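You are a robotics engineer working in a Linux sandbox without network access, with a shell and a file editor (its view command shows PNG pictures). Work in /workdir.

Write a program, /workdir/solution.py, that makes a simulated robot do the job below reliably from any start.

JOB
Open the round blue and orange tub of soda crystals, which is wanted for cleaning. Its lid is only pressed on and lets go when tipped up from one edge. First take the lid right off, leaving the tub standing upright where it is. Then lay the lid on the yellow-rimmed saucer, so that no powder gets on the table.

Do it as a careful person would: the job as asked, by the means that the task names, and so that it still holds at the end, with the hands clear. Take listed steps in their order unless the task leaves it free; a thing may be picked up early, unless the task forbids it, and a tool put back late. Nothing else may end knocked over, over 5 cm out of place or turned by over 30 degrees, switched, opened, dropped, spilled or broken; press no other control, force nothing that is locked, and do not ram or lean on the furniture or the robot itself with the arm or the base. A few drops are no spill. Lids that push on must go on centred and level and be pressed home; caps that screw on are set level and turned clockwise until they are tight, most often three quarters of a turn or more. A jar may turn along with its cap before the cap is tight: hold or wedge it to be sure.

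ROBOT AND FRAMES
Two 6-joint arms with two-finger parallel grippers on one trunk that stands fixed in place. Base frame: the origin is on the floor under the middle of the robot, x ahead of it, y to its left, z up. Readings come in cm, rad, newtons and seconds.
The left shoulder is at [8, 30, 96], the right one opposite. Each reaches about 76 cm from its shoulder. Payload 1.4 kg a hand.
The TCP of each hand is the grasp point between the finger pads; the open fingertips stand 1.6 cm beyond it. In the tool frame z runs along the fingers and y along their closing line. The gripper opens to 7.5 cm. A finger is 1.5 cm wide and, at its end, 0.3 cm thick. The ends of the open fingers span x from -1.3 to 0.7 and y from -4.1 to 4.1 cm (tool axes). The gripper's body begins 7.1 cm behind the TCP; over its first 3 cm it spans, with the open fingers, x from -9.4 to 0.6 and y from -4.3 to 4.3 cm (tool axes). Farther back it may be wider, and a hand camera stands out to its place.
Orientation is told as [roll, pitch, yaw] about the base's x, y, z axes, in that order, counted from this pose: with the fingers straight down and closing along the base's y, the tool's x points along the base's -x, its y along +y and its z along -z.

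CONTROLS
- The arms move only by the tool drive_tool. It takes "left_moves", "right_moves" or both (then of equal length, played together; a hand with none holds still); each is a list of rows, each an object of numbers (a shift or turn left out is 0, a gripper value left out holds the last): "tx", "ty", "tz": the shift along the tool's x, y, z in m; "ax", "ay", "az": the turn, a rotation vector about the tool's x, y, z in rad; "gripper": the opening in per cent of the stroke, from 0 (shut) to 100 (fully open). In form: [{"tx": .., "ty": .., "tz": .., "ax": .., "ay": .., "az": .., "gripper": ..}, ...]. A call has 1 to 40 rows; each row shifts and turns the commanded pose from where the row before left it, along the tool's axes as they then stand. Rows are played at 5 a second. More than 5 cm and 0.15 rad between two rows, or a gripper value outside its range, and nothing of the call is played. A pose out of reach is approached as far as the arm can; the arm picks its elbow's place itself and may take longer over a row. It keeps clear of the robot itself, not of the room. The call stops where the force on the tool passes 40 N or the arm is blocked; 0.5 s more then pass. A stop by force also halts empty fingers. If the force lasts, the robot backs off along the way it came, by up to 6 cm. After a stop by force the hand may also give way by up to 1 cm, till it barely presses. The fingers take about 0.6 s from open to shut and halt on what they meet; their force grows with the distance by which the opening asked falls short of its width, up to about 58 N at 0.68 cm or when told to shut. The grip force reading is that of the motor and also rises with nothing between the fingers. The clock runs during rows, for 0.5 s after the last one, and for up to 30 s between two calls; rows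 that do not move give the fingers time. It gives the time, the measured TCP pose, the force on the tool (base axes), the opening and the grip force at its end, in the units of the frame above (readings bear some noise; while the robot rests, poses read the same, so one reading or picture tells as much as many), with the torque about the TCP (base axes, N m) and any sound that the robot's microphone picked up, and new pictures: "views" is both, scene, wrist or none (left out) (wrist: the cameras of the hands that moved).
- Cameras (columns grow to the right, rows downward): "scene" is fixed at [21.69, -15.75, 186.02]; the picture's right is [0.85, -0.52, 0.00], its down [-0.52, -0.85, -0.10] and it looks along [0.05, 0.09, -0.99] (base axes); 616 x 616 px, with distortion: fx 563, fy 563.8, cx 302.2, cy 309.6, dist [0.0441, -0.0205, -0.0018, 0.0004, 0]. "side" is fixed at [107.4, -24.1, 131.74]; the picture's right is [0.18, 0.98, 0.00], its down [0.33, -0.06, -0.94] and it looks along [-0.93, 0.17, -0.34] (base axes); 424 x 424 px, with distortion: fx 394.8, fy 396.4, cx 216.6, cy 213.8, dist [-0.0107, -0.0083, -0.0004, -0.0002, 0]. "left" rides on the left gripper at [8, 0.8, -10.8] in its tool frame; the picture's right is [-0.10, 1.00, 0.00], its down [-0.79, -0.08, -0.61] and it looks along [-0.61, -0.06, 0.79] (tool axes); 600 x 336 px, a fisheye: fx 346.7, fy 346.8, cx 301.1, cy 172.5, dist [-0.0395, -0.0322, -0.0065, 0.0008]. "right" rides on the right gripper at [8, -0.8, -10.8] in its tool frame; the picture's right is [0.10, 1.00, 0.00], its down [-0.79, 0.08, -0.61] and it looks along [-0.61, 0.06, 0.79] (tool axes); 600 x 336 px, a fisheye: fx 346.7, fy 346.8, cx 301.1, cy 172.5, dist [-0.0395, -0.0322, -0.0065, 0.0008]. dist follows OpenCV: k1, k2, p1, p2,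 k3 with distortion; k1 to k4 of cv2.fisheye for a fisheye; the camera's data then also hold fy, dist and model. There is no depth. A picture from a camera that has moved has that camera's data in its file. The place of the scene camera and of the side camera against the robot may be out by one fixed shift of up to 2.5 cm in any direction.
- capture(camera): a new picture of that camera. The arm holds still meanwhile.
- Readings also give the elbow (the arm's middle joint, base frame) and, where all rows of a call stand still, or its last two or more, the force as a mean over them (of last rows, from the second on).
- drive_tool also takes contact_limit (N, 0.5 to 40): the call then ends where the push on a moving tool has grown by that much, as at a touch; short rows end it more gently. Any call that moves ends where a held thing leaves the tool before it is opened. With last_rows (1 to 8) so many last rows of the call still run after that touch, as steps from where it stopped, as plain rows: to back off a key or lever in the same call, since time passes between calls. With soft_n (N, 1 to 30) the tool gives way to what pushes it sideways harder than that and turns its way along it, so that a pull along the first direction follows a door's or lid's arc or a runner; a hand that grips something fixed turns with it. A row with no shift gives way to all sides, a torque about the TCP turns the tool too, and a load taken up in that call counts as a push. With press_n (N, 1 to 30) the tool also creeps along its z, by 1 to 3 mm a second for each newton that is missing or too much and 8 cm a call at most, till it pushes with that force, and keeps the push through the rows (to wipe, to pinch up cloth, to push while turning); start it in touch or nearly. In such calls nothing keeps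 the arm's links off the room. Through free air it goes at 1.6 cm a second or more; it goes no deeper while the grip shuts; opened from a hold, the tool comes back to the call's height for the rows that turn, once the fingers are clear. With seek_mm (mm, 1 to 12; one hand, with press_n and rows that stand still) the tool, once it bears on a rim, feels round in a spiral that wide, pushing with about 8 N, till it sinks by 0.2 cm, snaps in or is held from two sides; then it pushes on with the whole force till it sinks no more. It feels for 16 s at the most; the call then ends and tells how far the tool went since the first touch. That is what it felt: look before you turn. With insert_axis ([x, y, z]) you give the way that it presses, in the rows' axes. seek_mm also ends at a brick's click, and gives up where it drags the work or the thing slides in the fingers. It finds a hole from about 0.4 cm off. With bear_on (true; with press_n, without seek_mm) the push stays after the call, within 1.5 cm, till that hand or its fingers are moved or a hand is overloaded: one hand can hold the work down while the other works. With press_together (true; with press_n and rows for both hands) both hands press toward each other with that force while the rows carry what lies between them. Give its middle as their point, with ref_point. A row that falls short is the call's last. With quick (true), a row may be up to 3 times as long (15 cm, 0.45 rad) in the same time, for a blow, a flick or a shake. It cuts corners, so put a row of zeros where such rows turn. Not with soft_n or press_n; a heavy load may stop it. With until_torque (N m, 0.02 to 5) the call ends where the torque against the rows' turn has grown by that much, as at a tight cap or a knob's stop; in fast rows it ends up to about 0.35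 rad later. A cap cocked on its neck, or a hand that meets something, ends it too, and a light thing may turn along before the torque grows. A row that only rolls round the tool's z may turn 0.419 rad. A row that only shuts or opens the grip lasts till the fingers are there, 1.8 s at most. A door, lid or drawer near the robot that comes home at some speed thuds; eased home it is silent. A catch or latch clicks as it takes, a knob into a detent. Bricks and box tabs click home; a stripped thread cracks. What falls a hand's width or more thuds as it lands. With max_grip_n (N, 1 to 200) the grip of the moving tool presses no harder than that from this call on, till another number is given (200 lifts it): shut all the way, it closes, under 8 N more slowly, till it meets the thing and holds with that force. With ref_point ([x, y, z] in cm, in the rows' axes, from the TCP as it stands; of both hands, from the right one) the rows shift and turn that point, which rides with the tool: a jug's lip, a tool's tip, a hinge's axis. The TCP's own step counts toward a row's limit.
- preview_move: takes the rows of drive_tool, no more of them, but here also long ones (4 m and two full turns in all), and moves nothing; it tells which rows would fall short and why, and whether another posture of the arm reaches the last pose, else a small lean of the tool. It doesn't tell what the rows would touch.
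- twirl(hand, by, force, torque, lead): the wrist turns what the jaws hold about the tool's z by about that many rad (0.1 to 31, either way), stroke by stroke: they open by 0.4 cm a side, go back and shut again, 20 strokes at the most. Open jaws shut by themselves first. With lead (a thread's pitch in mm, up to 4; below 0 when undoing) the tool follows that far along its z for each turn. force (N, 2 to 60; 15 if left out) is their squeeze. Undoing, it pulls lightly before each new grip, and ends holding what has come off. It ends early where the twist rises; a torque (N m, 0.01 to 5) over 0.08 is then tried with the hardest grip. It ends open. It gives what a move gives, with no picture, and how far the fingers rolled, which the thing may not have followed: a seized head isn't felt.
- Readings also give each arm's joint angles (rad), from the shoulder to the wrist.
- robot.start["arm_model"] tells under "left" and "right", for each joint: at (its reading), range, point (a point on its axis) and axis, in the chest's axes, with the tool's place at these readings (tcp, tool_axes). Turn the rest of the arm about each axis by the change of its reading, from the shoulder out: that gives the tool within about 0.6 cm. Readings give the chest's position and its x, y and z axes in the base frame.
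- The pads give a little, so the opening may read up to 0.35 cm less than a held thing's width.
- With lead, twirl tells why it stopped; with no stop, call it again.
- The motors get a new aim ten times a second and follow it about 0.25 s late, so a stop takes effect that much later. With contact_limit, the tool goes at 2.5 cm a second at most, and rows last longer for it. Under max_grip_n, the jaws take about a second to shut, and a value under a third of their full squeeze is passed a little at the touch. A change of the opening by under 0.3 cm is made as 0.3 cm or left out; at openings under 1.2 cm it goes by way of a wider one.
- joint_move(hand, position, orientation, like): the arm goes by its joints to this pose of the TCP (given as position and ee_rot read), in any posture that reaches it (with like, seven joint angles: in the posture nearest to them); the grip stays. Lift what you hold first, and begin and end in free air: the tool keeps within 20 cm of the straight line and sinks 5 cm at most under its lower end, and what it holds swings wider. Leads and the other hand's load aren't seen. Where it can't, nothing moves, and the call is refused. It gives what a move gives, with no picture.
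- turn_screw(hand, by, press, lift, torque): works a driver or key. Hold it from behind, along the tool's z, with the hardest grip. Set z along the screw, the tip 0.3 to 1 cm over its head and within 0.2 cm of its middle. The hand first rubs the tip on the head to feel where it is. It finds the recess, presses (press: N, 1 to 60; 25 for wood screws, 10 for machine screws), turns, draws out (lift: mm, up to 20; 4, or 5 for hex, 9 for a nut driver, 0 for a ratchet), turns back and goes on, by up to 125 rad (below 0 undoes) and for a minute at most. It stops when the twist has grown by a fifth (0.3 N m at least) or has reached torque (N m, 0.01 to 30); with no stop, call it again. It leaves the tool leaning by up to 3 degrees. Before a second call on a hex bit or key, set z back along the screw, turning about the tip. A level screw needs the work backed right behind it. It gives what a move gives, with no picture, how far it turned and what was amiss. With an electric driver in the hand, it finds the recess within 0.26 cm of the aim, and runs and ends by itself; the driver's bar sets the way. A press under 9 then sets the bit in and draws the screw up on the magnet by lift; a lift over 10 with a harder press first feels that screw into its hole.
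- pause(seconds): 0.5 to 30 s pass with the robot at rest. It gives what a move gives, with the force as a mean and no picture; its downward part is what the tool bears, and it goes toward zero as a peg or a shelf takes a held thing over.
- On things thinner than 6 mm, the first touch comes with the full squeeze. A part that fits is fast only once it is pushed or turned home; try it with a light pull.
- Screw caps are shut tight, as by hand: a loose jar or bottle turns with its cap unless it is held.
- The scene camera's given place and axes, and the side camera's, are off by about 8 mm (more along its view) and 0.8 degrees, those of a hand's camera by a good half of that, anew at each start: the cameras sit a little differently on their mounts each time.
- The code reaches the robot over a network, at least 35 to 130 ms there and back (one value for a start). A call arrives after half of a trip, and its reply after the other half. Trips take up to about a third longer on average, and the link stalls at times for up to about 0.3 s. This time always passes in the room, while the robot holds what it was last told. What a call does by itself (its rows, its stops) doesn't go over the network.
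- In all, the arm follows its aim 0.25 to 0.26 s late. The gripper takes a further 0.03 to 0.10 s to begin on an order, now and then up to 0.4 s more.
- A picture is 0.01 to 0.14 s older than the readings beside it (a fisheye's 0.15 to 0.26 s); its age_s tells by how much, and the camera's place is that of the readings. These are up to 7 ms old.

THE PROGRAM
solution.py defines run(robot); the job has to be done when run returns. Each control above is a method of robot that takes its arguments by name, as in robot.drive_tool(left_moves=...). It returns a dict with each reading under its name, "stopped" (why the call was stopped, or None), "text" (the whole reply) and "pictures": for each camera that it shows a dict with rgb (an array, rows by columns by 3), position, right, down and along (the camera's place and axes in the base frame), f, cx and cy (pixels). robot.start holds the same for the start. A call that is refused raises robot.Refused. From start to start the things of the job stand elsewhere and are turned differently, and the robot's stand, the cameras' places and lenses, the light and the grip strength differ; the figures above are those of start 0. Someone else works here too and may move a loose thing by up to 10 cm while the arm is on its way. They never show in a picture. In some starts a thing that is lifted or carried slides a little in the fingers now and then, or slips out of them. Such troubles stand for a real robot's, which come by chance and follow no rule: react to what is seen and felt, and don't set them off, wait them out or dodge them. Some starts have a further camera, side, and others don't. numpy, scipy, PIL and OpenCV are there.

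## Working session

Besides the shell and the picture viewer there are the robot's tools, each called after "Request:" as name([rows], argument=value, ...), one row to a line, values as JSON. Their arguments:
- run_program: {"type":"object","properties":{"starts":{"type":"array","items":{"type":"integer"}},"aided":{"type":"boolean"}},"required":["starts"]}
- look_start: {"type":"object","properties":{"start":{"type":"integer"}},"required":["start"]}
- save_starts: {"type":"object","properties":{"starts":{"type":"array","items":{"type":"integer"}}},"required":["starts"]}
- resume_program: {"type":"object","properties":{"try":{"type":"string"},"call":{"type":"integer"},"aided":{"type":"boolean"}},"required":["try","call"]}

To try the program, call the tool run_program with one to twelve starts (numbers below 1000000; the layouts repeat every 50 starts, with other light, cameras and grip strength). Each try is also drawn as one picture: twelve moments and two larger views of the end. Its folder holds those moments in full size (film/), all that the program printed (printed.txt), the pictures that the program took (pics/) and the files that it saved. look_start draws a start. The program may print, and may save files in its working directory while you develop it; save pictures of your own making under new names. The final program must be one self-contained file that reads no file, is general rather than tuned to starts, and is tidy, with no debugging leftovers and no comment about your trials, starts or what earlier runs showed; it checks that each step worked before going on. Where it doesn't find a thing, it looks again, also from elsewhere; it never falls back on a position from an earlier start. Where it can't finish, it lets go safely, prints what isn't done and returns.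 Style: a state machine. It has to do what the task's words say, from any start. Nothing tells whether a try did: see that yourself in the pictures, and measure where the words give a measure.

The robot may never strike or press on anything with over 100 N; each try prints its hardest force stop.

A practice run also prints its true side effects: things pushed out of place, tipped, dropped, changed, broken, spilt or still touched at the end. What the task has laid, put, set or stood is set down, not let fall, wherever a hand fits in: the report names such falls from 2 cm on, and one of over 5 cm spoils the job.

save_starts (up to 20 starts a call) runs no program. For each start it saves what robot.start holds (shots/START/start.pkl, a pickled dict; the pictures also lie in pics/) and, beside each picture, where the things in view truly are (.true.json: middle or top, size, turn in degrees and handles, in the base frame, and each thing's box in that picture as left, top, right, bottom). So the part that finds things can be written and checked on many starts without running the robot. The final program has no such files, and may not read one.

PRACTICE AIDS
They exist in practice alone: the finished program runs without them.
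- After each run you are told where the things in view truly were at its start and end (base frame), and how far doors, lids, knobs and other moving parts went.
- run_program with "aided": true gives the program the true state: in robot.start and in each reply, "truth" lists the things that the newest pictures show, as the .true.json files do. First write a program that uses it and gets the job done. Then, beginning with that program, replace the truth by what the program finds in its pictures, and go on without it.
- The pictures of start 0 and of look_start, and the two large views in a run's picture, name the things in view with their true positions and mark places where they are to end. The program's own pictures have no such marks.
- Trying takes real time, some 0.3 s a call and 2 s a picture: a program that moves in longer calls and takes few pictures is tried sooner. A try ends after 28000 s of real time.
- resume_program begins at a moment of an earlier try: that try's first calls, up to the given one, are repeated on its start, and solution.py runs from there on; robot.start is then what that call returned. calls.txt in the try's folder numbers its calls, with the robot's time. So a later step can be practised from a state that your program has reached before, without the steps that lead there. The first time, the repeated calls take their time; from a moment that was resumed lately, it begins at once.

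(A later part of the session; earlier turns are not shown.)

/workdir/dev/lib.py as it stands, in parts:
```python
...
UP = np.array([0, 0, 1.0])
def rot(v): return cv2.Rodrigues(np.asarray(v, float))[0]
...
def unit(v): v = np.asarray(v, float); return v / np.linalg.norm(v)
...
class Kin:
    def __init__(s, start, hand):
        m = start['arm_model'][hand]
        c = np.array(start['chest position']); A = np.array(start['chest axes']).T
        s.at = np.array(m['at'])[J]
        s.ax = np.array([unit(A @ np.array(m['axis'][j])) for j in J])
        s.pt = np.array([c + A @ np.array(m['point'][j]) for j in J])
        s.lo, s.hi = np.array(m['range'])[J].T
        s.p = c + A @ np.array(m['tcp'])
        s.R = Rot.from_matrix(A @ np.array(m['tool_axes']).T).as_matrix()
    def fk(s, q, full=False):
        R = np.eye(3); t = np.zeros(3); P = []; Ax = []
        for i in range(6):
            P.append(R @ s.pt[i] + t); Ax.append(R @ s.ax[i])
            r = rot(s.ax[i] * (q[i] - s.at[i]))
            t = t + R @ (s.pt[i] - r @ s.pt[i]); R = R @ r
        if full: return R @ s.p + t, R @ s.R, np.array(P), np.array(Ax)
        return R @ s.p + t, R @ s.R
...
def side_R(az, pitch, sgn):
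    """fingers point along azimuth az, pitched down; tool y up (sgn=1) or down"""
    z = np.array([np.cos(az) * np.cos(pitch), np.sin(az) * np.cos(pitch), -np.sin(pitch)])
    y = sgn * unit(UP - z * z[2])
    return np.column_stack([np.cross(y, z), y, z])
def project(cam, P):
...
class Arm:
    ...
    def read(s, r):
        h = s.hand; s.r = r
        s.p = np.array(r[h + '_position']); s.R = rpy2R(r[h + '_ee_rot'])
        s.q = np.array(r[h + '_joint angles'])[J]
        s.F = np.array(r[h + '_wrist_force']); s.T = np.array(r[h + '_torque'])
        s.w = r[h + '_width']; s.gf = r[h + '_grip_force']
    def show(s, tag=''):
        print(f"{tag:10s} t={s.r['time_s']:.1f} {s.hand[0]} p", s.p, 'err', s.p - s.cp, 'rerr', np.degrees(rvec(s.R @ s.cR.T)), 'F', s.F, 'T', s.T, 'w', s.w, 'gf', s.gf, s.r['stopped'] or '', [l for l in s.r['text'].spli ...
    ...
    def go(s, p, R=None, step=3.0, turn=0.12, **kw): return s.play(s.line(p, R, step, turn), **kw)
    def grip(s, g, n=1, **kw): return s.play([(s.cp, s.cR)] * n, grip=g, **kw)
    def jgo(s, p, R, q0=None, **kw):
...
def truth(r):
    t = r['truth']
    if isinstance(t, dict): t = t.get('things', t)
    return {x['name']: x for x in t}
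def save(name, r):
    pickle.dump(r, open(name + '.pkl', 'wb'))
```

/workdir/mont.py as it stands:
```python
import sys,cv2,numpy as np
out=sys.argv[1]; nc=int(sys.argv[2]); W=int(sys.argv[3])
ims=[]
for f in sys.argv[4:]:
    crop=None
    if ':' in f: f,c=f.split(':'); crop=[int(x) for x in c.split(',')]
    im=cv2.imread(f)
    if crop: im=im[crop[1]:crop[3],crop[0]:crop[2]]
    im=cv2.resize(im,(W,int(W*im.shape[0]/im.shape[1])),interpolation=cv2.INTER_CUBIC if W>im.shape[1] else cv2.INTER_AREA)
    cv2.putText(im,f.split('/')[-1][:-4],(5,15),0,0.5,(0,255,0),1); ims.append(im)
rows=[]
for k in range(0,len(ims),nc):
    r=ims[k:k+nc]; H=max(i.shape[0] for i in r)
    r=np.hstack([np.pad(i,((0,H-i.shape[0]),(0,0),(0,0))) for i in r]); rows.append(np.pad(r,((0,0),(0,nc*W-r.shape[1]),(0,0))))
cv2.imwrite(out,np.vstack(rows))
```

View /workdir/v/a.png

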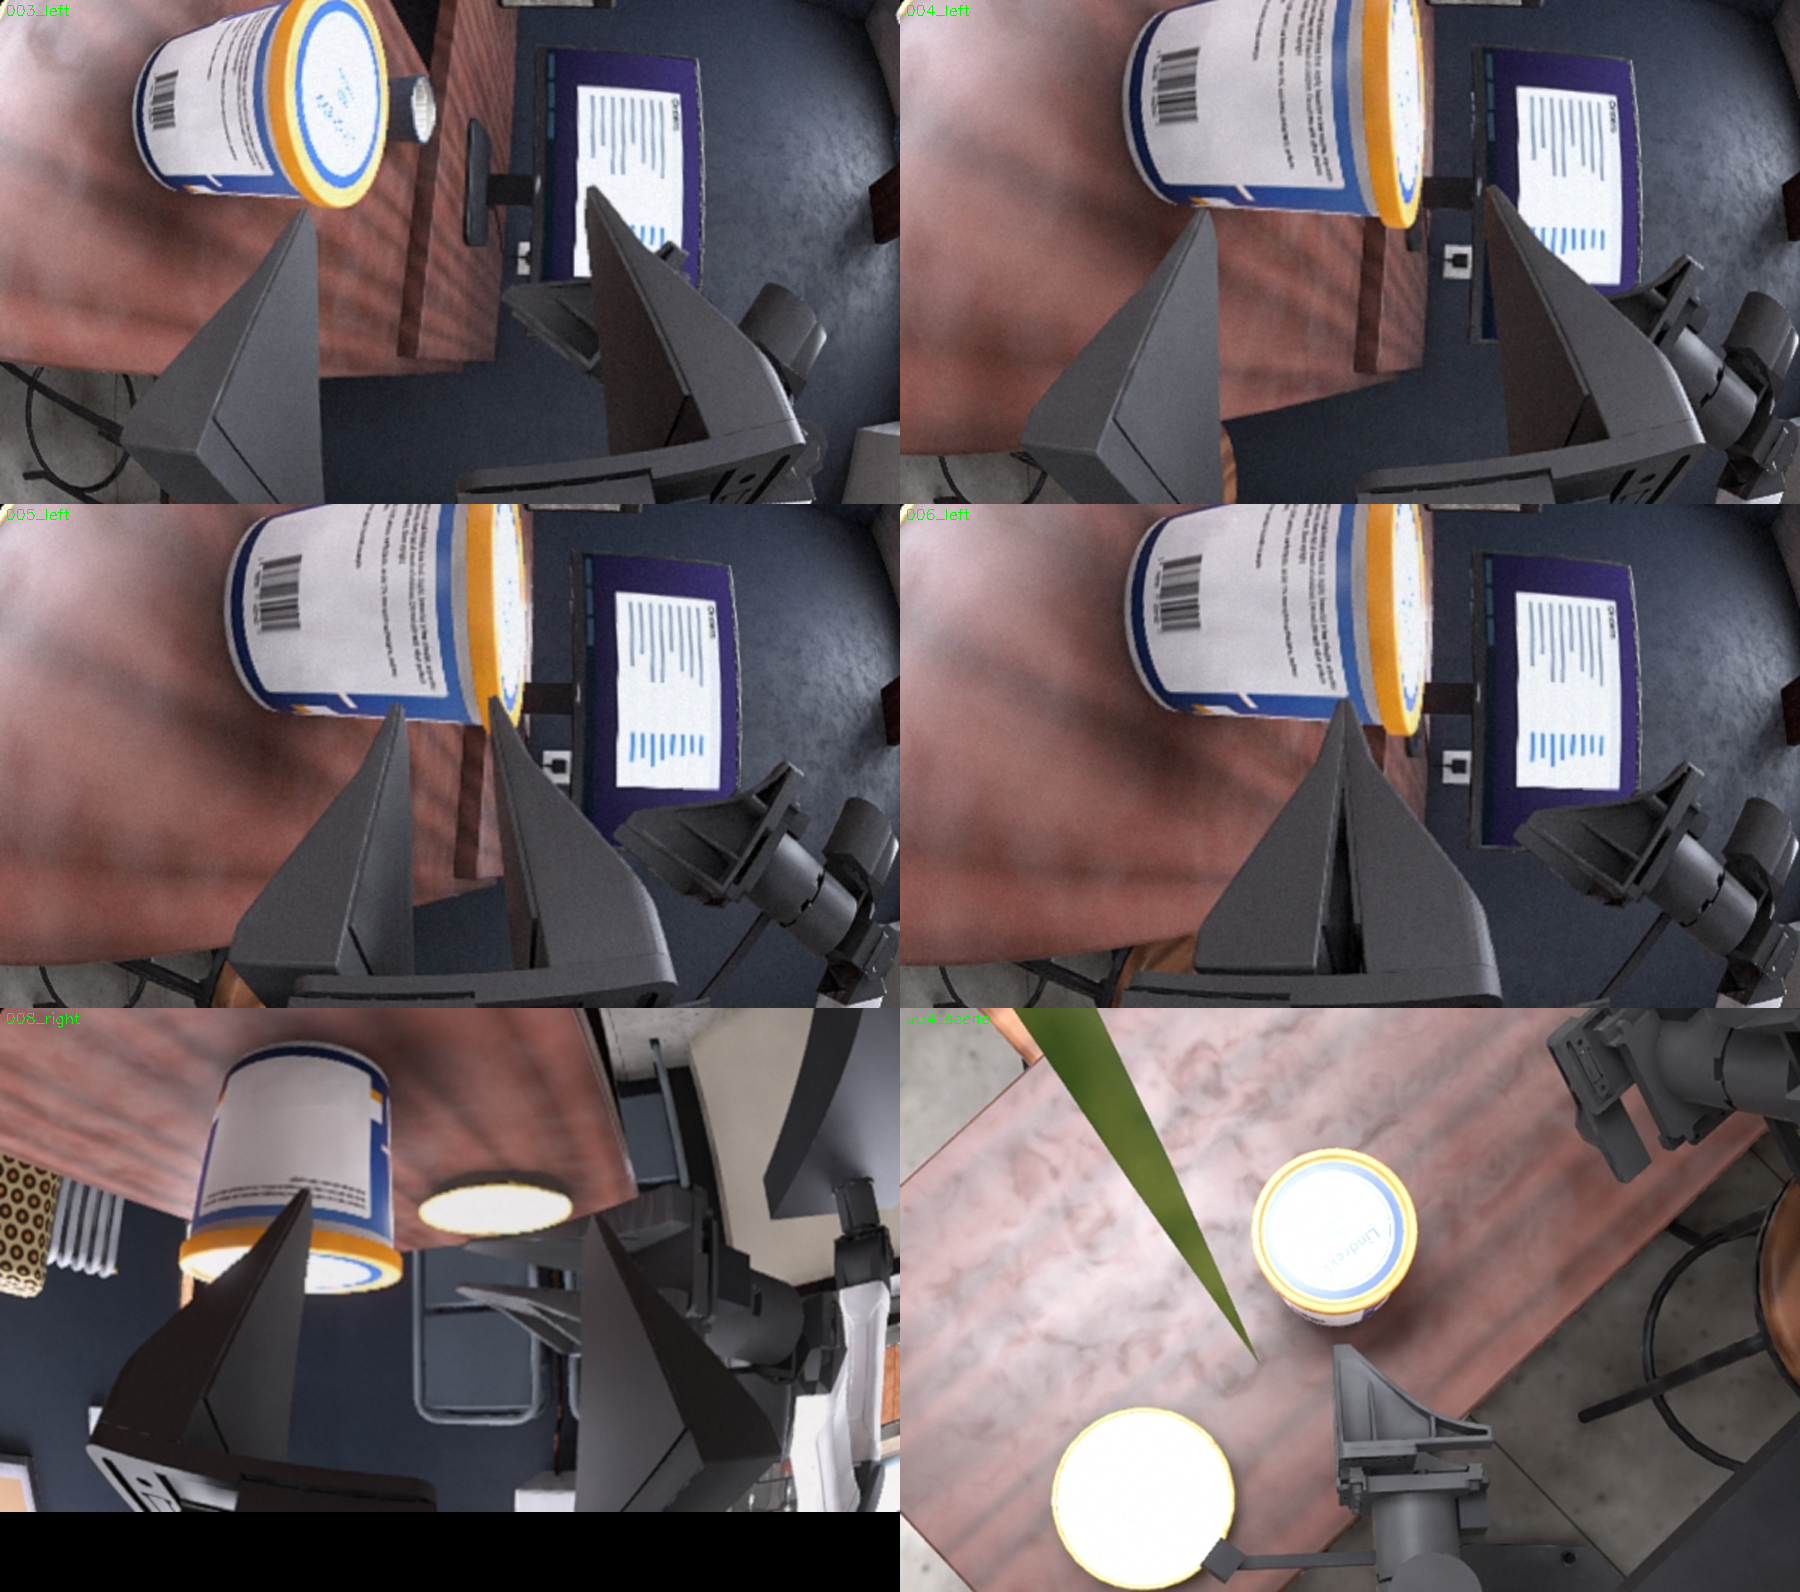

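```bash
cd /workdir; cat > dev/vis.py <<'E'
from scipy.ndimage import map_coordinates
LID_R, LID_H, LABEL_R = 5.9, 1.0, 4.95
def yellowness(cam):
    im = cam['rgb'].astype(np.float32)
    return im[..., 1] - im[..., 2]
def frame(n):
    a = unit(np.cross([0, 1, 0], n)); return a, np.cross(n, a)
def lid_outline(cam, c, n, m=72, label_r=LABEL_R):
    """3D outline points of the orange band and a point just outside the band for each; c = middle of lid's top"""
    a, b = frame(n); t = np.linspace(0, 2 * np.pi, m, endpoint=False)
    u = np.outer(np.cos(t), a) + np.outer(np.sin(t), b); tg = np.cross(n, u)
    eye = cam['position'] - c
    near = u @ eye > LID_R
    h = eye @ n
    P = [c + LID_R * u - LID_H * n, c + LID_R * u, c + label_r * u]
    keep = [near, ~near if h > 0 else near, np.full(m, h > 1.5)]
    return np.vstack(P), np.vstack([tg] * 3), np.concatenate(keep), np.repeat([0, 1, 2], m)
def fit_lid(cam, c, n=UP, widths=(14, 8, 4, 3), tilt_sd=0.08, dbg=None, free_r=False):
    Y = cv2.GaussianBlur(yellowness(cam), (0, 0), 0.7); V = cam['rgb'].max(2).astype(np.float32)
    H, W = Y.shape; a0, b0 = frame(n); x = np.r_[c, 0, 0, LABEL_R]
    N = lambda x: unit(n + x[3] * a0 + x[4] * b0)
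    for w in widths:
        P, tg, keep, kind = lid_outline(cam, x[:3], N(x), label_r=x[5])
        uv = project(cam, P); d = project(cam, P + 0.05 * tg) - uv
        nr = np.column_stack([d[:, 1], -d[:, 0]]); nr /= np.linalg.norm(nr, axis=1, keepdims=True)
        m = len(P) // 3
        inside = np.where((kind == 0)[:, None], P + 0.3 * N(x), np.where((kind == 1)[:, None], P - 0.3 * N(x) + 0.03 * (x[:3] - P), P + 0.05 * (P - x[:3])))
        nr *= np.sign(((uv - project(cam, inside)) * nr).sum(1))[:, None]
        s = np.arange(-w - 2, w + 2.01, 0.5)
        S = uv[:, None] + nr[:, None] * s[None, :, None]
        keep &= (uv[:, 0] > 3) & (uv[:, 0] < W - 4) & (uv[:, 1] > 3) & (uv[:, 1] < H - 4)
        prof = map_coordinates(Y, [S[..., 1], S[..., 0]], order=1, mode='nearest')
        g = prof[:, :-4] - prof[:, 4:]; sm = s[2:-2]
        k = np.argmax(g[:, 1:-1] * (1 - 0.3 * np.abs(sm[1:-1]) / w), 1) + 1; i = np.arange(len(P))
        l, mid, r = g[i, k - 1], g[i, k], g[i, k + 1]
        off = sm[k] + 0.5 * np.clip(0.5 * (l - r) / np.minimum(l - 2 * mid + r, -1e-6), -1, 1)
        ok = keep & (mid > 18)
        if ok.sum() < 12: return None
        obs = uv + nr * off[:, None]
        def res(x):
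            Q = lid_outline(cam, x[:3], N(x), label_r=x[5])[0]
            return np.r_[((project(cam, Q[ok]) - obs[ok]) * nr[ok]).sum(1), x[3:5] / tilt_sd, (x[5] - LABEL_R) * (0.1 if free_r else 100)]
        f = least_squares(res, x, loss='cauchy', f_scale=max(0.6, w / 5)); x = f.x
    e = np.abs(f.fun[:-3])
    if dbg is not None:
        im = cv2.resize(cam['rgb'][..., ::-1], None, fx=2, fy=2, interpolation=cv2.INTER_CUBIC)
        Q = project(cam, lid_outline(cam, x[:3], N(x), label_r=x[5])[0])
        for q in Q[keep]: cv2.circle(im, tuple(np.int32(np.round((q + 0.25) * 2))), 1, (255, 0, 255), -1)
        for q in obs[ok]: cv2.circle(im, tuple(np.int32(np.round((q + 0.25) * 2))), 1, (0, 255, 0), -1)
        cv2.imwrite(dbg, im)
    return dict(c=x[:3], n=N(x), good=int((e < 1).sum()), of=int(keep.sum()), med=float(np.median(e)), label=x[5])
def coarse_lid(cam, c, span=3.0, step=0.5):
    Y = np.clip(yellowness(cam), 0, 70); Y = cv2.GaussianBlur(Y, (0, 0), 2); H, W = Y.shape
    t = np.linspace(0, 2 * np.pi, 24, endpoint=False); u = np.column_stack([np.cos(t), np.sin(t), 0 * t])
    near = u @ (cam['position'] - c) > LID_R
    pos = np.vstack([(LID_R * u - 0.5 * UP)[near], 5.45 * u]); neg = np.vstack([(LID_R * u - 1.6 * UP)[near], 3.5 * u[::2], (6.8 * u + 0.4 * UP)[~near]])
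    g = np.arange(-span, span + 0.01, step); C = c + np.stack(np.meshgrid(g, g, g), -1).reshape(-1, 3)
    def score(pts):
        uv = project(cam, (C[:, None] + pts).reshape(-1, 3))
        return map_coordinates(Y, [uv[:, 1], uv[:, 0]], order=0).reshape(len(C), -1).mean(1)
    s = score(pos) - score(neg)
    return C[np.argmax(s)]
E
cat > dev/t2.py <<'E'
exec(open('dev/lib.py').read()); exec(open('dev/vis.py').read())
import time
for nm,h in (('a','left'),('b','left'),('c','left'),('d','left'),('e','right')):
    r=pickle.load(open(f'runs/004_start7/{nm}.pkl','rb')); cam=r['pictures'][h]
    t=time.time(); c=coarse_lid(cam,np.array([51.2,-11.1,99.7]))
    print(c,fit_lid(cam,c,widths=(8,5,3,3),dbg=f'v/f{nm}.png',free_r=True),time.time()-t)
E
python3 dev/t2.py; python3 mont.py v/a.png 2 900 v/fa.png:0,0,700,400 v/fb.png:200,0,900,400 v/fc.png:200,0,900,400 v/fe.png:100,0,800,400
```

```text
[ 50.7 -10.1 101.2] {'c': array([ 51.43, -11.53, 100.47]), 'n': array([-0.01,  0.05,  1.  ]), 'good': 84, 'of': 123, 'med': 0.5418284806934301, 'label': np.float64(5.070673924527632)} 0.20792436599731445
[ 52.7 -14.1  99.7] {'c': array([ 52.48, -13.  , 100.31]), 'n': array([-0.02,  0.05,  1.  ]), 'good': 63, 'of': 112, 'med': 0.5168140550711207, 'label': np.float64(5.317820030301797)} 0.19580721855163574
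[ 54.2 -14.1  99.7] {'c': array([ 53.24, -12.15,  99.79]), 'n': array([ 0.05, -0.07,  1.  ]), 'good': 26, 'of': 45, 'med': 0.4157019166469339, 'label': np.float64(4.95)} 0.2106332778930664
[ 52.2 -14.1  99.7] {'c': array([ 54.07, -19.03,  98.91]), 'n': array([ 0.08, -0.04,  1.  ]), 'good': 47, 'of': 72, 'med': 0.5061560504916798, 'label': np.float64(4.95)} 0.19277691841125488
[ 51.2  -9.6 100.2] {'c': array([ 52.69,  -8.55, 100.26]), 'n': array([-0.04, -0.03,  1.  ]), 'good': 53, 'of': 144, 'med': 0.48326882933950943, 'label': np.float64(5.500578309369919)} 0.18887543678283691
```

View /workdir/v/a.png

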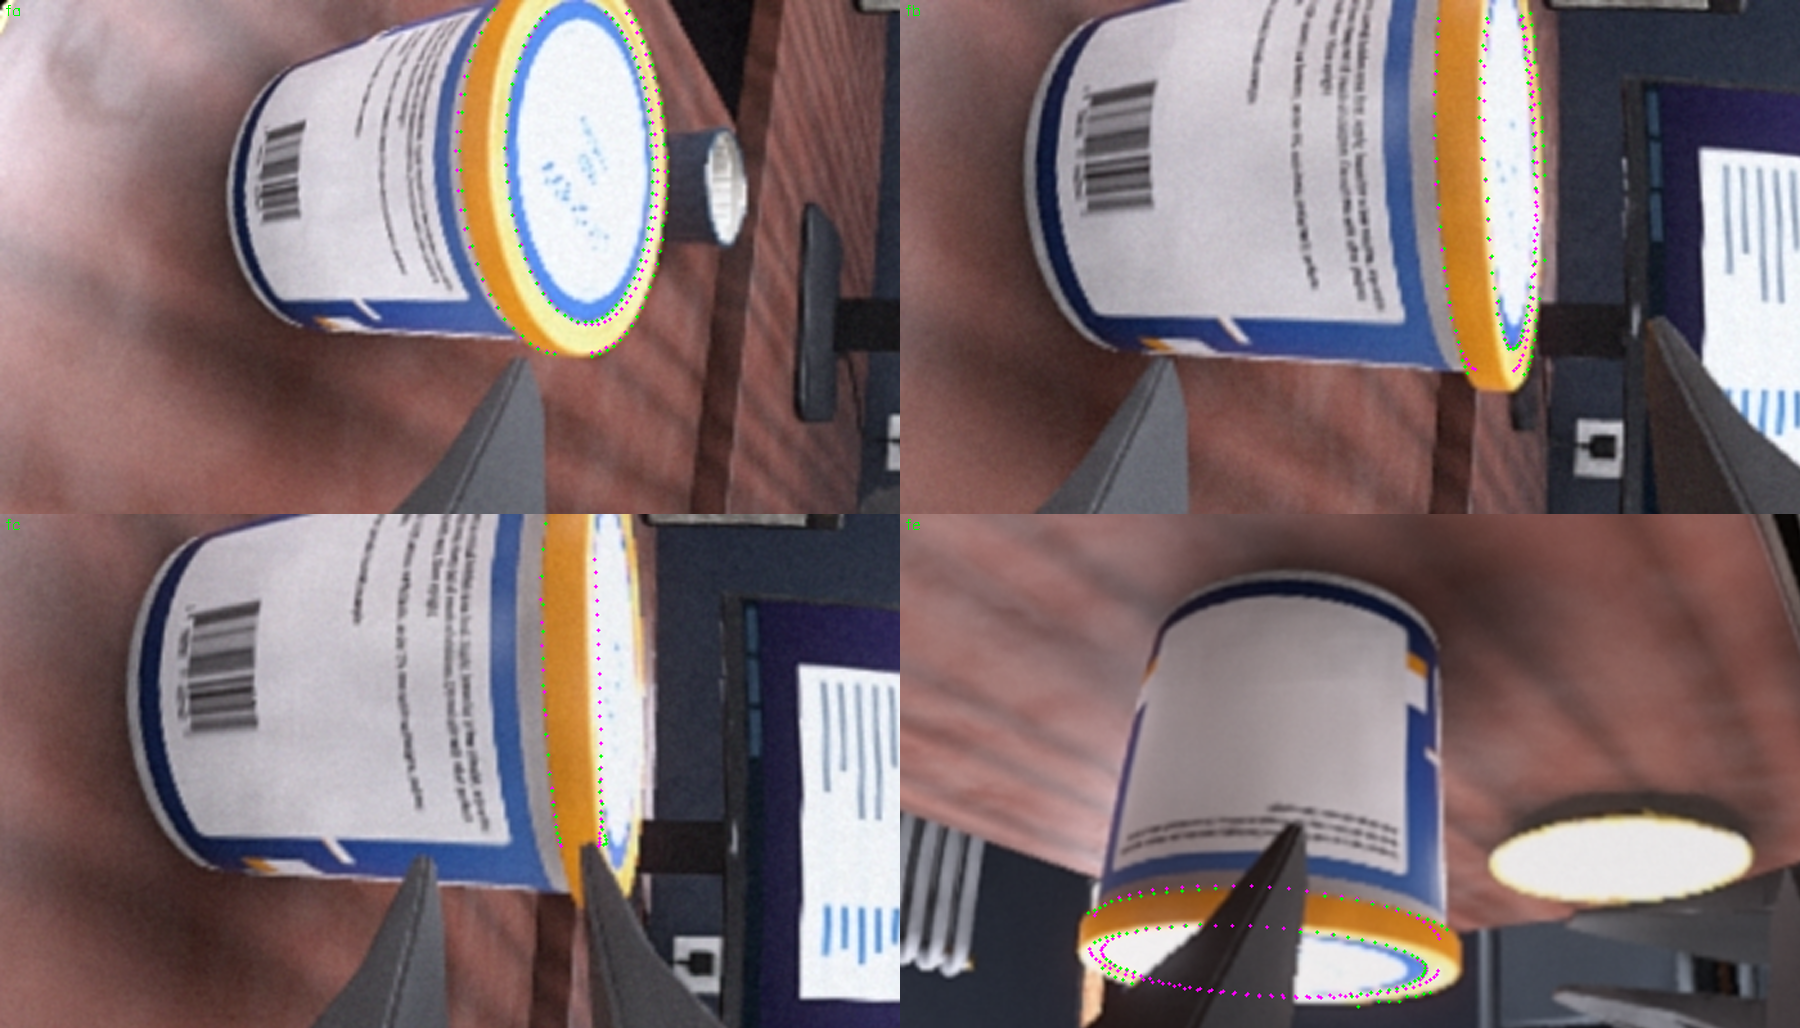

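```bash
cd /workdir; cat >> dev/lib.py <<'E'
def st(r, tag=''):
    T = truth(r)
    print('   ', tag, *[f"{k[:4]} {T[k]['centre']} tilt {T[k]['tilt']} yaw {T[k]['yaw']}" for k in ('soda crystals tub', 'lid') if k in T])
def turn_about(p, R, piv, axis, ang):
    r = rot(axis * ang); return piv + r @ (p - piv), r @ R
E
cat > dev/e2.py <<'E'
def run(robot):
    T = truth(robot.start); lid = np.array(T['lid']['centre'])
    L, Rr = Arm(robot, 'left'), Arm(robot, 'right')
    for a in (L, Rr):
        r = a.jgo(*a.kin.fk([a.q[0], 0.0, 1.5, 1.0, 1.57, 0]))
    az = np.radians(-40); R = side_R(az, np.radians(10), 1)
    u = np.array([np.cos(az), np.sin(az), 0])
    r = L.jgo(lid - u * 13 + [0, 0, 8], R, q0=[0.88, 0.37, 2.13, -0.75, 1.75, -1.54], views='wrist'); L.show('pre'); save('a', r)
    cam = r['pictures']['left']; f = fit_lid(cam, coarse_lid(cam, lid + 0.5 * UP), widths=(8, 5, 3, 3)); print(f)
    c = f['c']; n = f['n']; u = unit(u - n * (u @ n)); lat = np.cross(u, n)
    R = rot(np.cross(UP, n)) @ R
    edge = c - 0.5 * n - u * LID_R
    tip = np.array([0.1, 0, 1.3])
    def place(pt, R, **kw):
        for k in range(2):
            d = pt - R @ tip
            if k: d = L.cp + d - L.p
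            r = L.go(d, R, step=1.5, **kw); L.show('place')
        return r
    r = place(edge - u * 2, R, grip=45, views='both'); save('b', r); st(r)
    r = L.go(L.cp + u * 2.8, step=0.5, views='both'); L.show('in'); save('c', r); st(r)
    r = L.grip(0, 3, max_grip_n=30, views='both'); L.show('shut'); save('d', r); st(r)
    piv = c + u * 5.5
    for k in range(6):
        r = L.go(*turn_about(L.cp, L.cR, piv, lat, -np.radians(3)), step=0.3, views='both'); L.show('tip'); save('t%d' % k, r); st(r)
        robot.capture(camera='side')
    r = L.go(L.cp + 4 * UP, step=0.5, views='both'); L.show('lift'); st(r)
    robot.capture(camera='side')
E
cat dev/lib.py dev/vis.py dev/e2.py > solution.py
```

```text
(no output)
```

Request:
run_program(starts=[7], aided=true)

```text
start 7: the program ran to its end; ended at 25 s after 21 calls; force stops 0; side effects: none; picture: runs/005_start7/film.png
truly, at the start (base frame, cm): soda crystals tub middle [51.2, -11.1, 94.0], turned 83.0 degrees; lid middle [51.2, -11.1, 99.2], turned 83.0 degrees; saucer middle [48.0, 12.2, 89.5], turned -131.0 degrees; ramekin middle [66.3, -42.0, 90.9], turned -90.0 degrees; round stool seat middle [14.0, -56.0, 64.3], turned to -0.0 degrees (shut -1350.0, open 4050.0)
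truly, at the end (base frame, cm): soda crystals tub middle [52.1, -11.8, 94.0], turned 82.0 degrees; lid middle [52.1, -11.8, 99.2], turned 82.0 degrees; saucer middle [48.0, 12.2, 89.5], turned -131.0 degrees; ramekin middle [66.3, -42.0, 90.9], turned -90.0 degrees
truly, parts that move: round stool seat turns from -1350 (shut) to 4050 (open) degrees: -0 at the start, -0 to -0 on the way, -0 at the end
 ] F [-3.8  1.2  2.6] T [0.14 0.05 0.08] w 3.33 gf 0.0  
place      t=11.7 l p [44.16 -5.41 99.85] err [-0.21  0.15  0.06] rerr [ 0.49  0.16 -0.1 ] F [-2.7  3.2  1.1] T [0.07 0.01 0.06] w 3.33 gf 0.0  
     soda [51.2, -11.1, 94.0] tilt 0 yaw 83.0 lid [51.2, -11.1, 99.2] tilt 0 yaw 83.0
in         t=13.5 l p [ 46.24  -7.22 100.29] err [-0.27  0.14  0.37] rerr [-0.07 -0.34  0.03] F [-4.9  4.8  2.6] T [-0.07 -0.05 -0.02] w 3.33 gf 0.3  
     soda [51.6, -11.4, 94.0] tilt 0 yaw 83.0 lid [51.6, -11.4, 99.2] tilt 0 yaw 83.0
shut       t=15.7 l p [ 46.33  -7.28 100.29] err [-0.18  0.08  0.37] rerr [-0.18 -0.47  0.27] F [-2.7  2.6  1.3] T [ 0.01 -0.08 -0.05] w 0.92 gf 27.7  
     soda [51.9, -11.7, 94.0] tilt 0 yaw 83.0 lid [51.9, -11.7, 99.2] tilt 0 yaw 83.0
tip        t=16.9 l p [ 46.47  -7.35 100.47] err [-0.03 -0.02 -0.06] rerr [-0.38 -0.7  -0.07] F [-2.5  0.8 -3.7] T [-0.18 -0.19  0.03] w 0.92 gf 28.4  
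     soda [52.0, -11.7, 94.0] tilt 0 yaw 83.0 lid [52.0, -11.7, 99.2] tilt 0 yaw 83.0
tip        t=18.1 l p [ 46.48  -7.41 100.55] err [-0.03 -0.09 -0.59] rerr [-0.43 -0.32  0.27] F [ 0.9 -1.6 -3.5] T [-0.26 -0.28  0.04] w 0.97 gf 30.4  
     soda [51.9, -11.7, 94.0] tilt 0 yaw 83.0 lid [51.9, -11.7, 99.2] tilt 0 yaw 83.0
tip        t=19.4 l p [ 46.37  -7.34 100.69] err [-0.17 -0.01 -1.06] rerr [0.5  0.52 0.13] F [-4.3  3.  -2.8] T [-0.21 -0.16  0.02] w 0.97 gf 31.0  
     soda [51.8, -11.6, 94.0] tilt 0 yaw 83.0 lid [51.8, -11.6, 99.3] tilt 0 yaw 83.0
tip        t=20.7 l p [ 46.43  -7.35 100.88] err [-0.17  0.01 -1.48] rerr [1.2  0.73 0.12] F [-0.2 -0.4 -3.8] T [-0.14 -0.18  0.02] w 0.99 gf 32.4  
     soda [51.8, -11.6, 94.0] tilt 0 yaw 83.0 lid [51.8, -11.6, 99.3] tilt 1 yaw 83.0
tip        t=21.9 l p [ 46.4   -7.31 100.93] err [-0.29  0.1  -2.03] rerr [1.89 1.55 0.27] F [-0.8  0.  -4.6] T [-0.16 -0.14  0.01] w 1.01 gf 33.2  
     soda [51.7, -11.6, 94.0] tilt 0 yaw 83.0 lid [51.7, -11.6, 99.2] tilt 0 yaw 83.0
tip        t=23.1 l p [ 46.43  -7.24 101.15] err [-0.36  0.24 -2.4 ] rerr [2.3  2.3  0.07] F [-1.3 -0.3 -6.2] T [-0.1  -0.19  0.01] w 1.01 gf 33.5  
     soda [51.6, -11.5, 94.0] tilt 1 yaw 83.0 lid [51.7, -11.5, 99.3] tilt 1 yaw 83.0
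lift       t=24.4 l p [ 46.8   -7.62 104.92] err [0. 0. 0.] rerr [0. 0. 0.] F [-1.4  1.5 -3.2] T [-0.11 -0.01  0.01] w 0.0 gf 30.5 stopped in row 5 (left hand): the held thing left the tool; the commanded pose is now the measured one 
     soda [52.1, -11.8, 94.0] tilt 0 yaw 82.0 lid [52.1, -11.8, 99.2] tilt 0 yaw 82.0
```

```bash
cd /workdir; P=runs/005_start7/pics; ls $P | grep png | tr '\n' ' '; head -5 runs/005_start7/printed.txt; C=150,0,500,260; S=80,200,280,360; python3 mont.py v/a.png 3 600 $P/005_left.png:$C $P/006_left.png:$C $P/007_left.png:$C $P/012_left.png:$C $P/018_left.png:$C $P/020_left.png:$C $P/009_side.png:$S $P/019_side.png:$S $P/007_scene.png:200,100,450,350
```

```text
000_left.png 000_right.png 000_scene.png 000_side.png 003_left.png 005_left.png 005_scene.png 006_left.png 006_scene.png 007_left.png 007_scene.png 008_left.png 008_scene.png 009_left.png 009_scene.png 010_side.png 011_left.png 011_scene.png 012_side.png 013_left.png 013_scene.png 014_side.png 015_left.png 015_scene.png 016_side.png 017_left.png 017_scene.png 018_side.png 019_left.png 019_scene.png 020_side.png 021_left.png 021_scene.png 022_side.png pre        t=9.1 l p [ 41.27  -2.63 107.47] err [0.03 0.11 0.27] rerr [-0.37  0.18 -0.  ] F [ 1.4 -1.9  2.9] T [0.04 0.11 0.04] w 7.5 gf 0.1  
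{'c': array([ 51.28, -11.19, 100.55]), 'n': array([-0.02,  0.05,  1.  ]), 'good': 95, 'of': 120, 'med': 0.5709029282062974, 'label': np.float64(4.949598055040267)}
place      t=11.0 l p [44.01 -5.22 99.89] err [-0.18  0.17  0.05] rerr [ 0.49  0.16 -0.1 ] F [-3.8  1.2  2.6] T [0.14 0.05 0.08] w 3.33 gf 0.0  
place      t=11.7 l p [44.16 -5.41 99.85] err [-0.21  0.15  0.06] rerr [ 0.49  0.16 -0.1 ] F [-2.7  3.2  1.1] T [0.07 0.01 0.06] w 3.33 gf 0.0  
     soda [51.2, -11.1, 94.0] tilt 0 yaw 83.0 lid [51.2, -11.1, 99.2] tilt 0 yaw 83.0[ WARN:0@0.046] global loadsave.cpp:275 findDecoder imread_('runs/005_start7/pics/012_left.png'): can't open/read file: check file path/integrity
Traceback (most recent call last):
  File "/workdir/mont.py", line 8, in <module>
    if crop: im=im[crop[1]:crop[3],crop[0]:crop[2]]
                ~~^^^^^^^^^^^^^^^^^^^^^^^^^^^^^^^^^
TypeError: 'NoneType' object is not subscriptable
```

View /workdir/v/a.png

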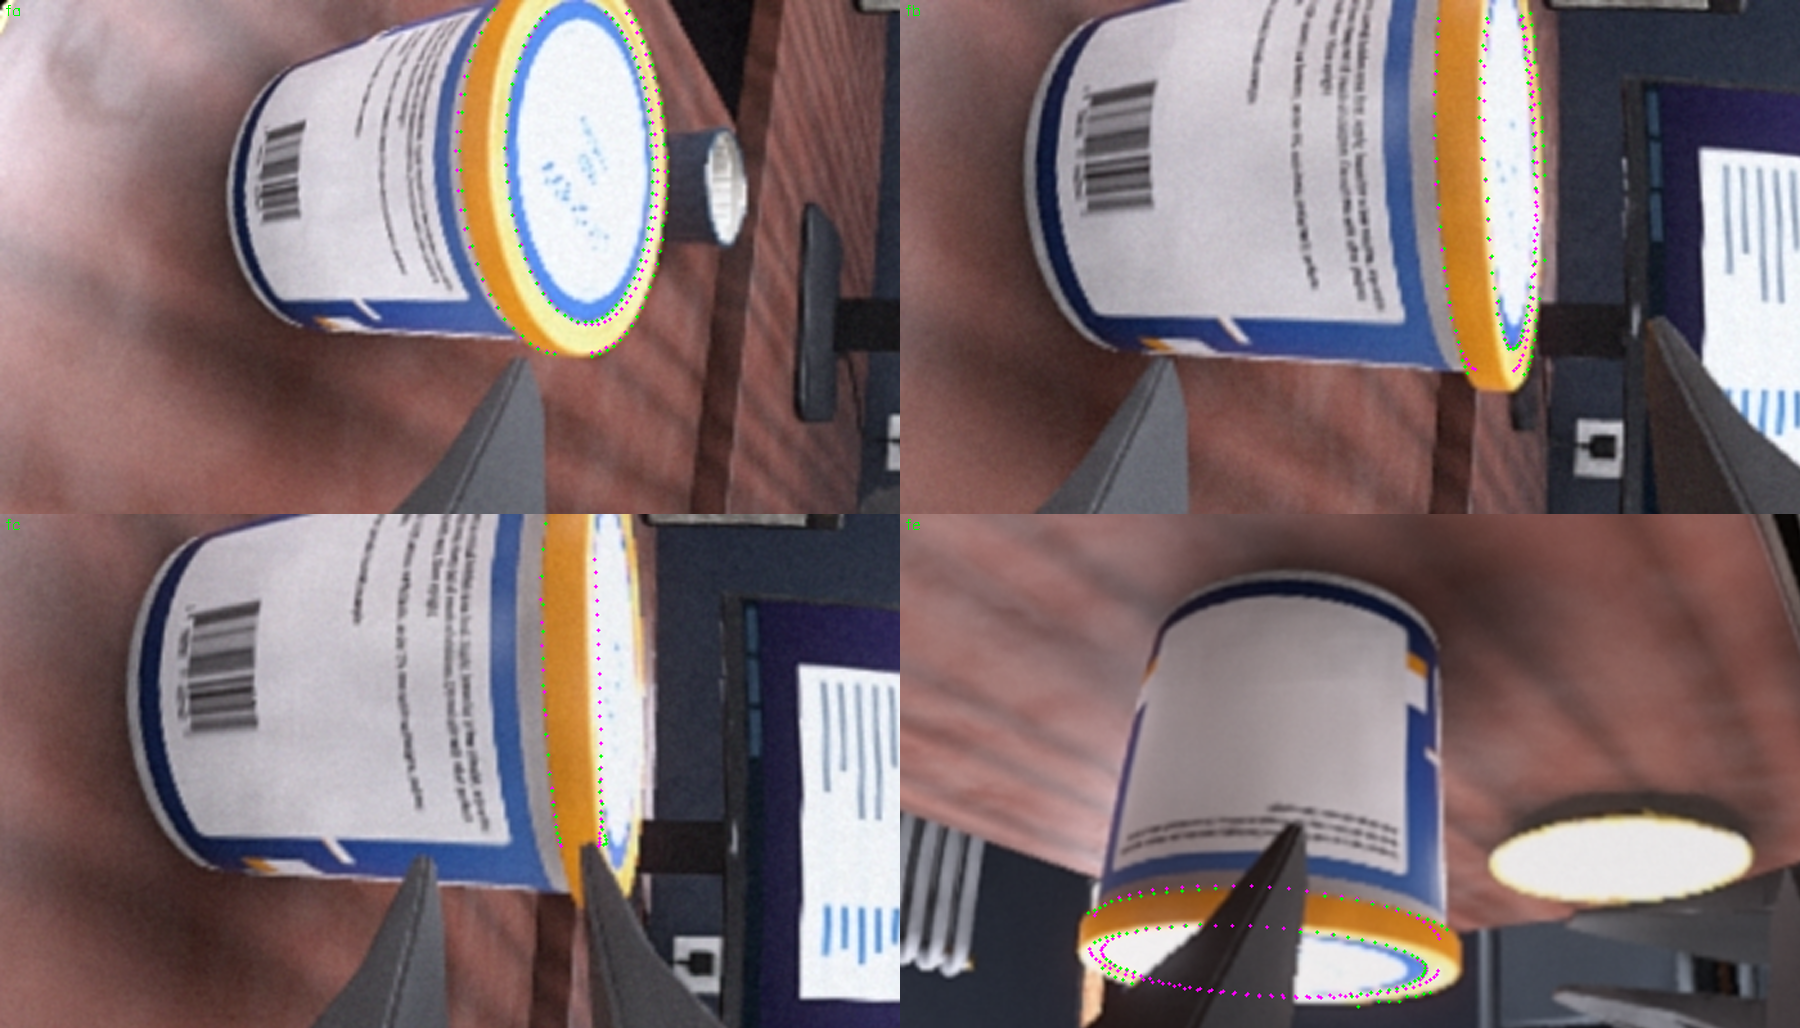

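```bash
cd /workdir; P=runs/005_start7/pics; C=200,20,440,200; S=80,200,280,360; python3 mont.py v/a.png 4 420 $P/005_left.png:$C $P/006_left.png:$C $P/007_left.png:$C $P/013_left.png:$C $P/019_left.png:$C $P/010_side.png:$S $P/020_side.png:$S $P/007_scene.png:200,100,450,300
```

```text
(no output)
```

View /workdir/v/a.png

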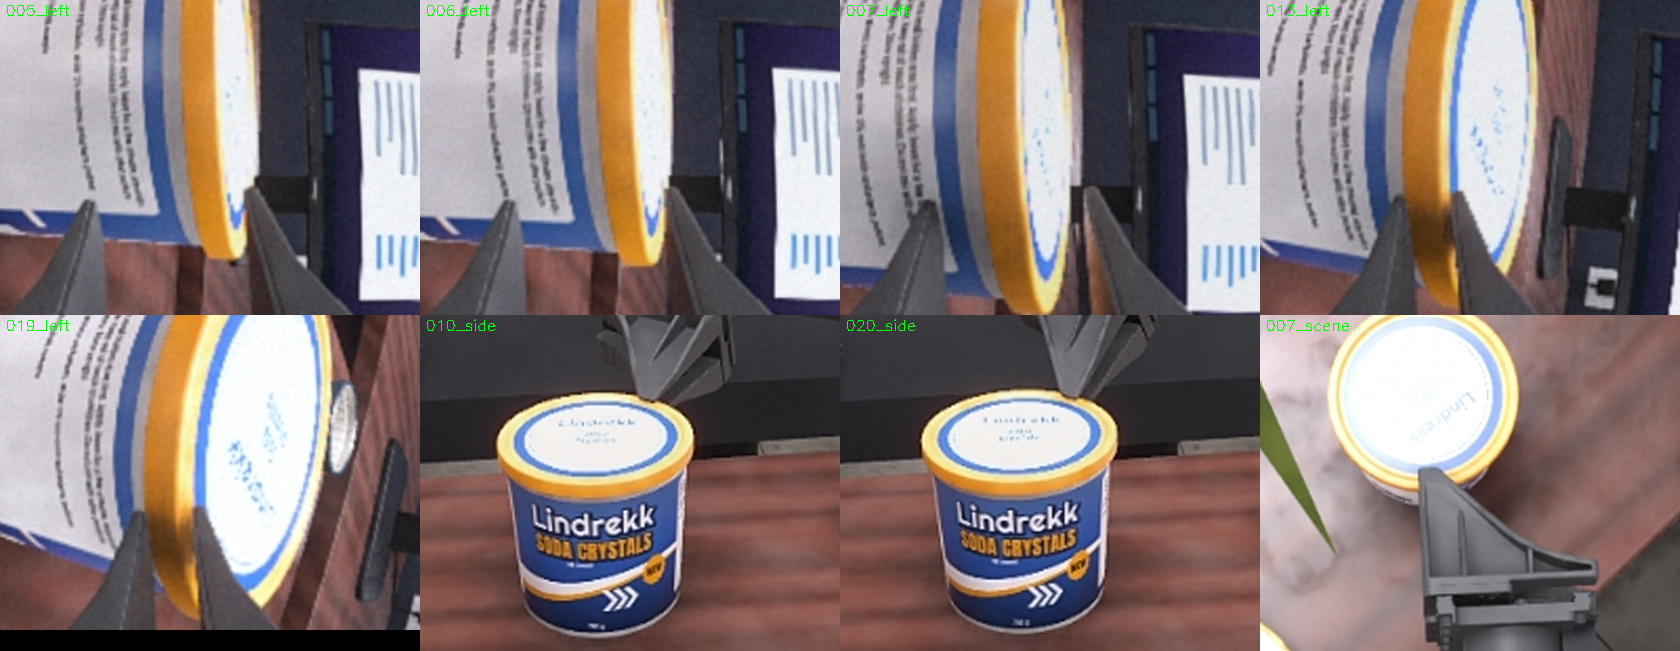

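```bash
cd /workdir; cat >> dev/lib.py <<'E'
def down_R(az, pitch):
    z = np.array([np.cos(az) * np.cos(pitch), np.sin(az) * np.cos(pitch), -np.sin(pitch)])
    y = np.array([-np.sin(az), np.cos(az), 0])
    return np.column_stack([np.cross(y, z), y, z])
TIP = np.array([0.1, 0, 1.3])
def place(A, pt, R, **kw):
    for k in range(2):
        d = pt - R @ TIP
        if k: d = A.cp + d - A.p
        r = A.go(d, R, step=1.5, **(kw if k else {a: b for a, b in kw.items() if a != 'views'}))
    return r
E
cat > dev/e3.py <<'E'
def run(robot):
    T = truth(robot.start); lid = np.array(T['lid']['centre'])
    L, Rr = Arm(robot, 'left'), Arm(robot, 'right')
    for a in (L, Rr):
        r = a.jgo(*a.kin.fk([a.q[0], 0.0, 1.5, 1.0, 1.57, 0]))
    az = np.radians(-40); R = side_R(az, np.radians(0), 1)
    u = np.array([np.cos(az), np.sin(az), 0])
    r = L.jgo(lid - u * 15 + [0, 0, 8], R, q0=[0.88, 0.37, 2.13, -0.75, 1.75, -1.54], views='wrist'); save('a', r)
    cam = r['pictures']['left']; f = fit_lid(cam, coarse_lid(cam, lid + 0.5 * UP), widths=(8, 5, 3, 3)); print(f)
    c = f['c']; n = f['n']; u = unit(u - n * (u @ n)); lat = np.cross(u, n)
    R = rot(np.cross(UP, n)) @ R
    edge = c - 0.5 * n - u * LID_R
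    r = place(L, edge - u * 2, R, grip=35)
    r = L.go(L.cp + u * 2.9, step=0.5, views='both'); L.show('in'); save('c', r); st(r)
    r = L.grip(0, 3, max_grip_n=GRIP, views='both'); L.show('shut'); save('d', r); st(r)
    lid = np.array(truth(r)['lid']['centre'])
    RR = down_R(np.radians(20), np.radians(70)); pt = lid + 0.5 * UP + u * XP
    r = Rr.jgo(pt + 4 * UP - RR @ TIP, RR, grip=0)
    r = place(Rr, pt + 1 * UP, RR, views='both'); Rr.show('over'); save('e', r)
    r = Rr.grip(0, 15, press_n=PRESS, bear_on=True, insert_axis=list(map(float, RR.T @ -UP)), views='both'); Rr.show('press'); print(r['text'][-500:]); st(r)
    for k in range(10):
        r = L.go(L.cp + UP * 1.0, rot(lat * 0.025) @ L.cR, step=0.3, views='both'); L.show('tip'); save('t%d' % k, r); st(r); Rr.read(r); print('     R', Rr.p, Rr.F)
        if r['stopped'] or truth(r)['lid']['tilt'] > 8: break
    robot.capture(camera='side')
GRIP, XP, PRESS = 40, 4.0, 15
E
cat dev/lib.py dev/vis.py dev/e3.py > solution.py
```

```text
(no output)
```

Request:
run_program(starts=[7], aided=true)

```text
start 7: the program crashed; ended at 15 s after 7 calls; force stops 0; side effects: tub with lid/cap is still touched; picture: runs/006_start7/film.png
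truly, at the start (base frame, cm): soda crystals tub middle [51.2, -11.1, 94.0], turned 83.0 degrees; lid middle [51.2, -11.1, 99.2], turned 83.0 degrees; saucer middle [48.0, 12.2, 89.5], turned -131.0 degrees; ramekin middle [66.3, -42.0, 90.9], turned -90.0 degrees; round stool seat middle [14.0, -56.0, 64.3], turned to -0.0 degrees (shut -1350.0, open 4050.0)
truly, at the end (base frame, cm): soda crystals tub middle [52.0, -11.7, 94.0], turned 83.0 degrees; lid middle [52.0, -11.7, 99.2], turned 83.0 degrees; saucer middle [48.0, 12.2, 89.5], turned -131.0 degrees; ramekin middle [66.3, -42.0, 90.9], turned -90.0 degrees
truly, parts that move: round stool seat turns from -1350 (shut) to 4050 (open) degrees: -0 at the start, -0 to -0 on the way, -0 at the end
{'c': array([ 51.12, -11.11, 100.62]), 'n': array([-0.02,  0.05,  1.  ]), 'good': 102, 'of': 129, 'med': 0.502470294342183, 'label': np.float64(4.949420843917871)}
in         t=13.5 l p [ 46.18  -7.25 100.31] err [-0.29  0.11  0.51] rerr [-0.22 -0.62  0.5 ] F [-5.2  3.8  1.4] T [-0.04 -0.06  0.  ] w 2.65 gf 0.0  
     soda [51.9, -11.7, 94.0] tilt 0 yaw 83.0 lid [51.9, -11.7, 99.2] tilt 0 yaw 83.0
shut       t=15.3 l p [ 46.26  -7.28 100.04] err [-0.21  0.08  0.24] rerr [-0.1  -0.12  0.15] F [-3.7  2.6  1.9] T [-0.02  0.01  0.04] w 0.85 gf 41.5  
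     soda [52.0, -11.7, 94.0] tilt 0 yaw 83.0 lid [52.0, -11.7, 99.2] tilt 0 yaw 83.0
Traceback (most recent call last):
  File "solution.py", line 215, in run
    r = Rr.jgo(pt + 4 * UP - RR @ TIP, RR, grip=0)
  File "solution.py", line 110, in jgo
    P = [s.kin.fk(qa + (q1 - qa) * k / n) for k in range(n + 1)]
                        ~~~^~~~
TypeError: unsupported operand type(s) for -: 'NoneType' and 'float'
```

```bash
cd /workdir; cat runs/$(ls runs | tail -1)/printed.txt | cut -c1-230
```

```text
{'c': array([ 51.12, -11.11, 100.62]), 'n': array([-0.02,  0.05,  1.  ]), 'good': 102, 'of': 129, 'med': 0.502470294342183, 'label': np.float64(4.949420843917871)}
in         t=13.5 l p [ 46.18  -7.25 100.31] err [-0.29  0.11  0.51] rerr [-0.22 -0.62  0.5 ] F [-5.2  3.8  1.4] T [-0.04 -0.06  0.  ] w 2.65 gf 0.0  
     soda [51.9, -11.7, 94.0] tilt 0 yaw 83.0 lid [51.9, -11.7, 99.2] tilt 0 yaw 83.0
shut       t=15.3 l p [ 46.26  -7.28 100.04] err [-0.21  0.08  0.24] rerr [-0.1  -0.12  0.15] F [-3.7  2.6  1.9] T [-0.02  0.01  0.04] w 0.85 gf 41.5  
     soda [52.0, -11.7, 94.0] tilt 0 yaw 83.0 lid [52.0, -11.7, 99.2] tilt 0 yaw 83.0
Traceback (most recent call last):
  File "solution.py", line 215, in run
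    r = Rr.jgo(pt + 4 * UP - RR @ TIP, RR, grip=0)
  File "solution.py", line 110, in jgo
    P = [s.kin.fk(qa + (q1 - qa) * k / n) for k in range(n + 1)]
                        ~~~^~~~
TypeError: unsupported operand type(s) for -: 'NoneType' and 'float'
```

```bash
cd /workdir; sed -i 's/down_R(np.radians(20), np.radians(70))/down_R(np.radians(15), np.radians(55))/' dev/e3.py; cat dev/lib.py dev/vis.py dev/e3.py > solution.py
```

```text
(no output)
```

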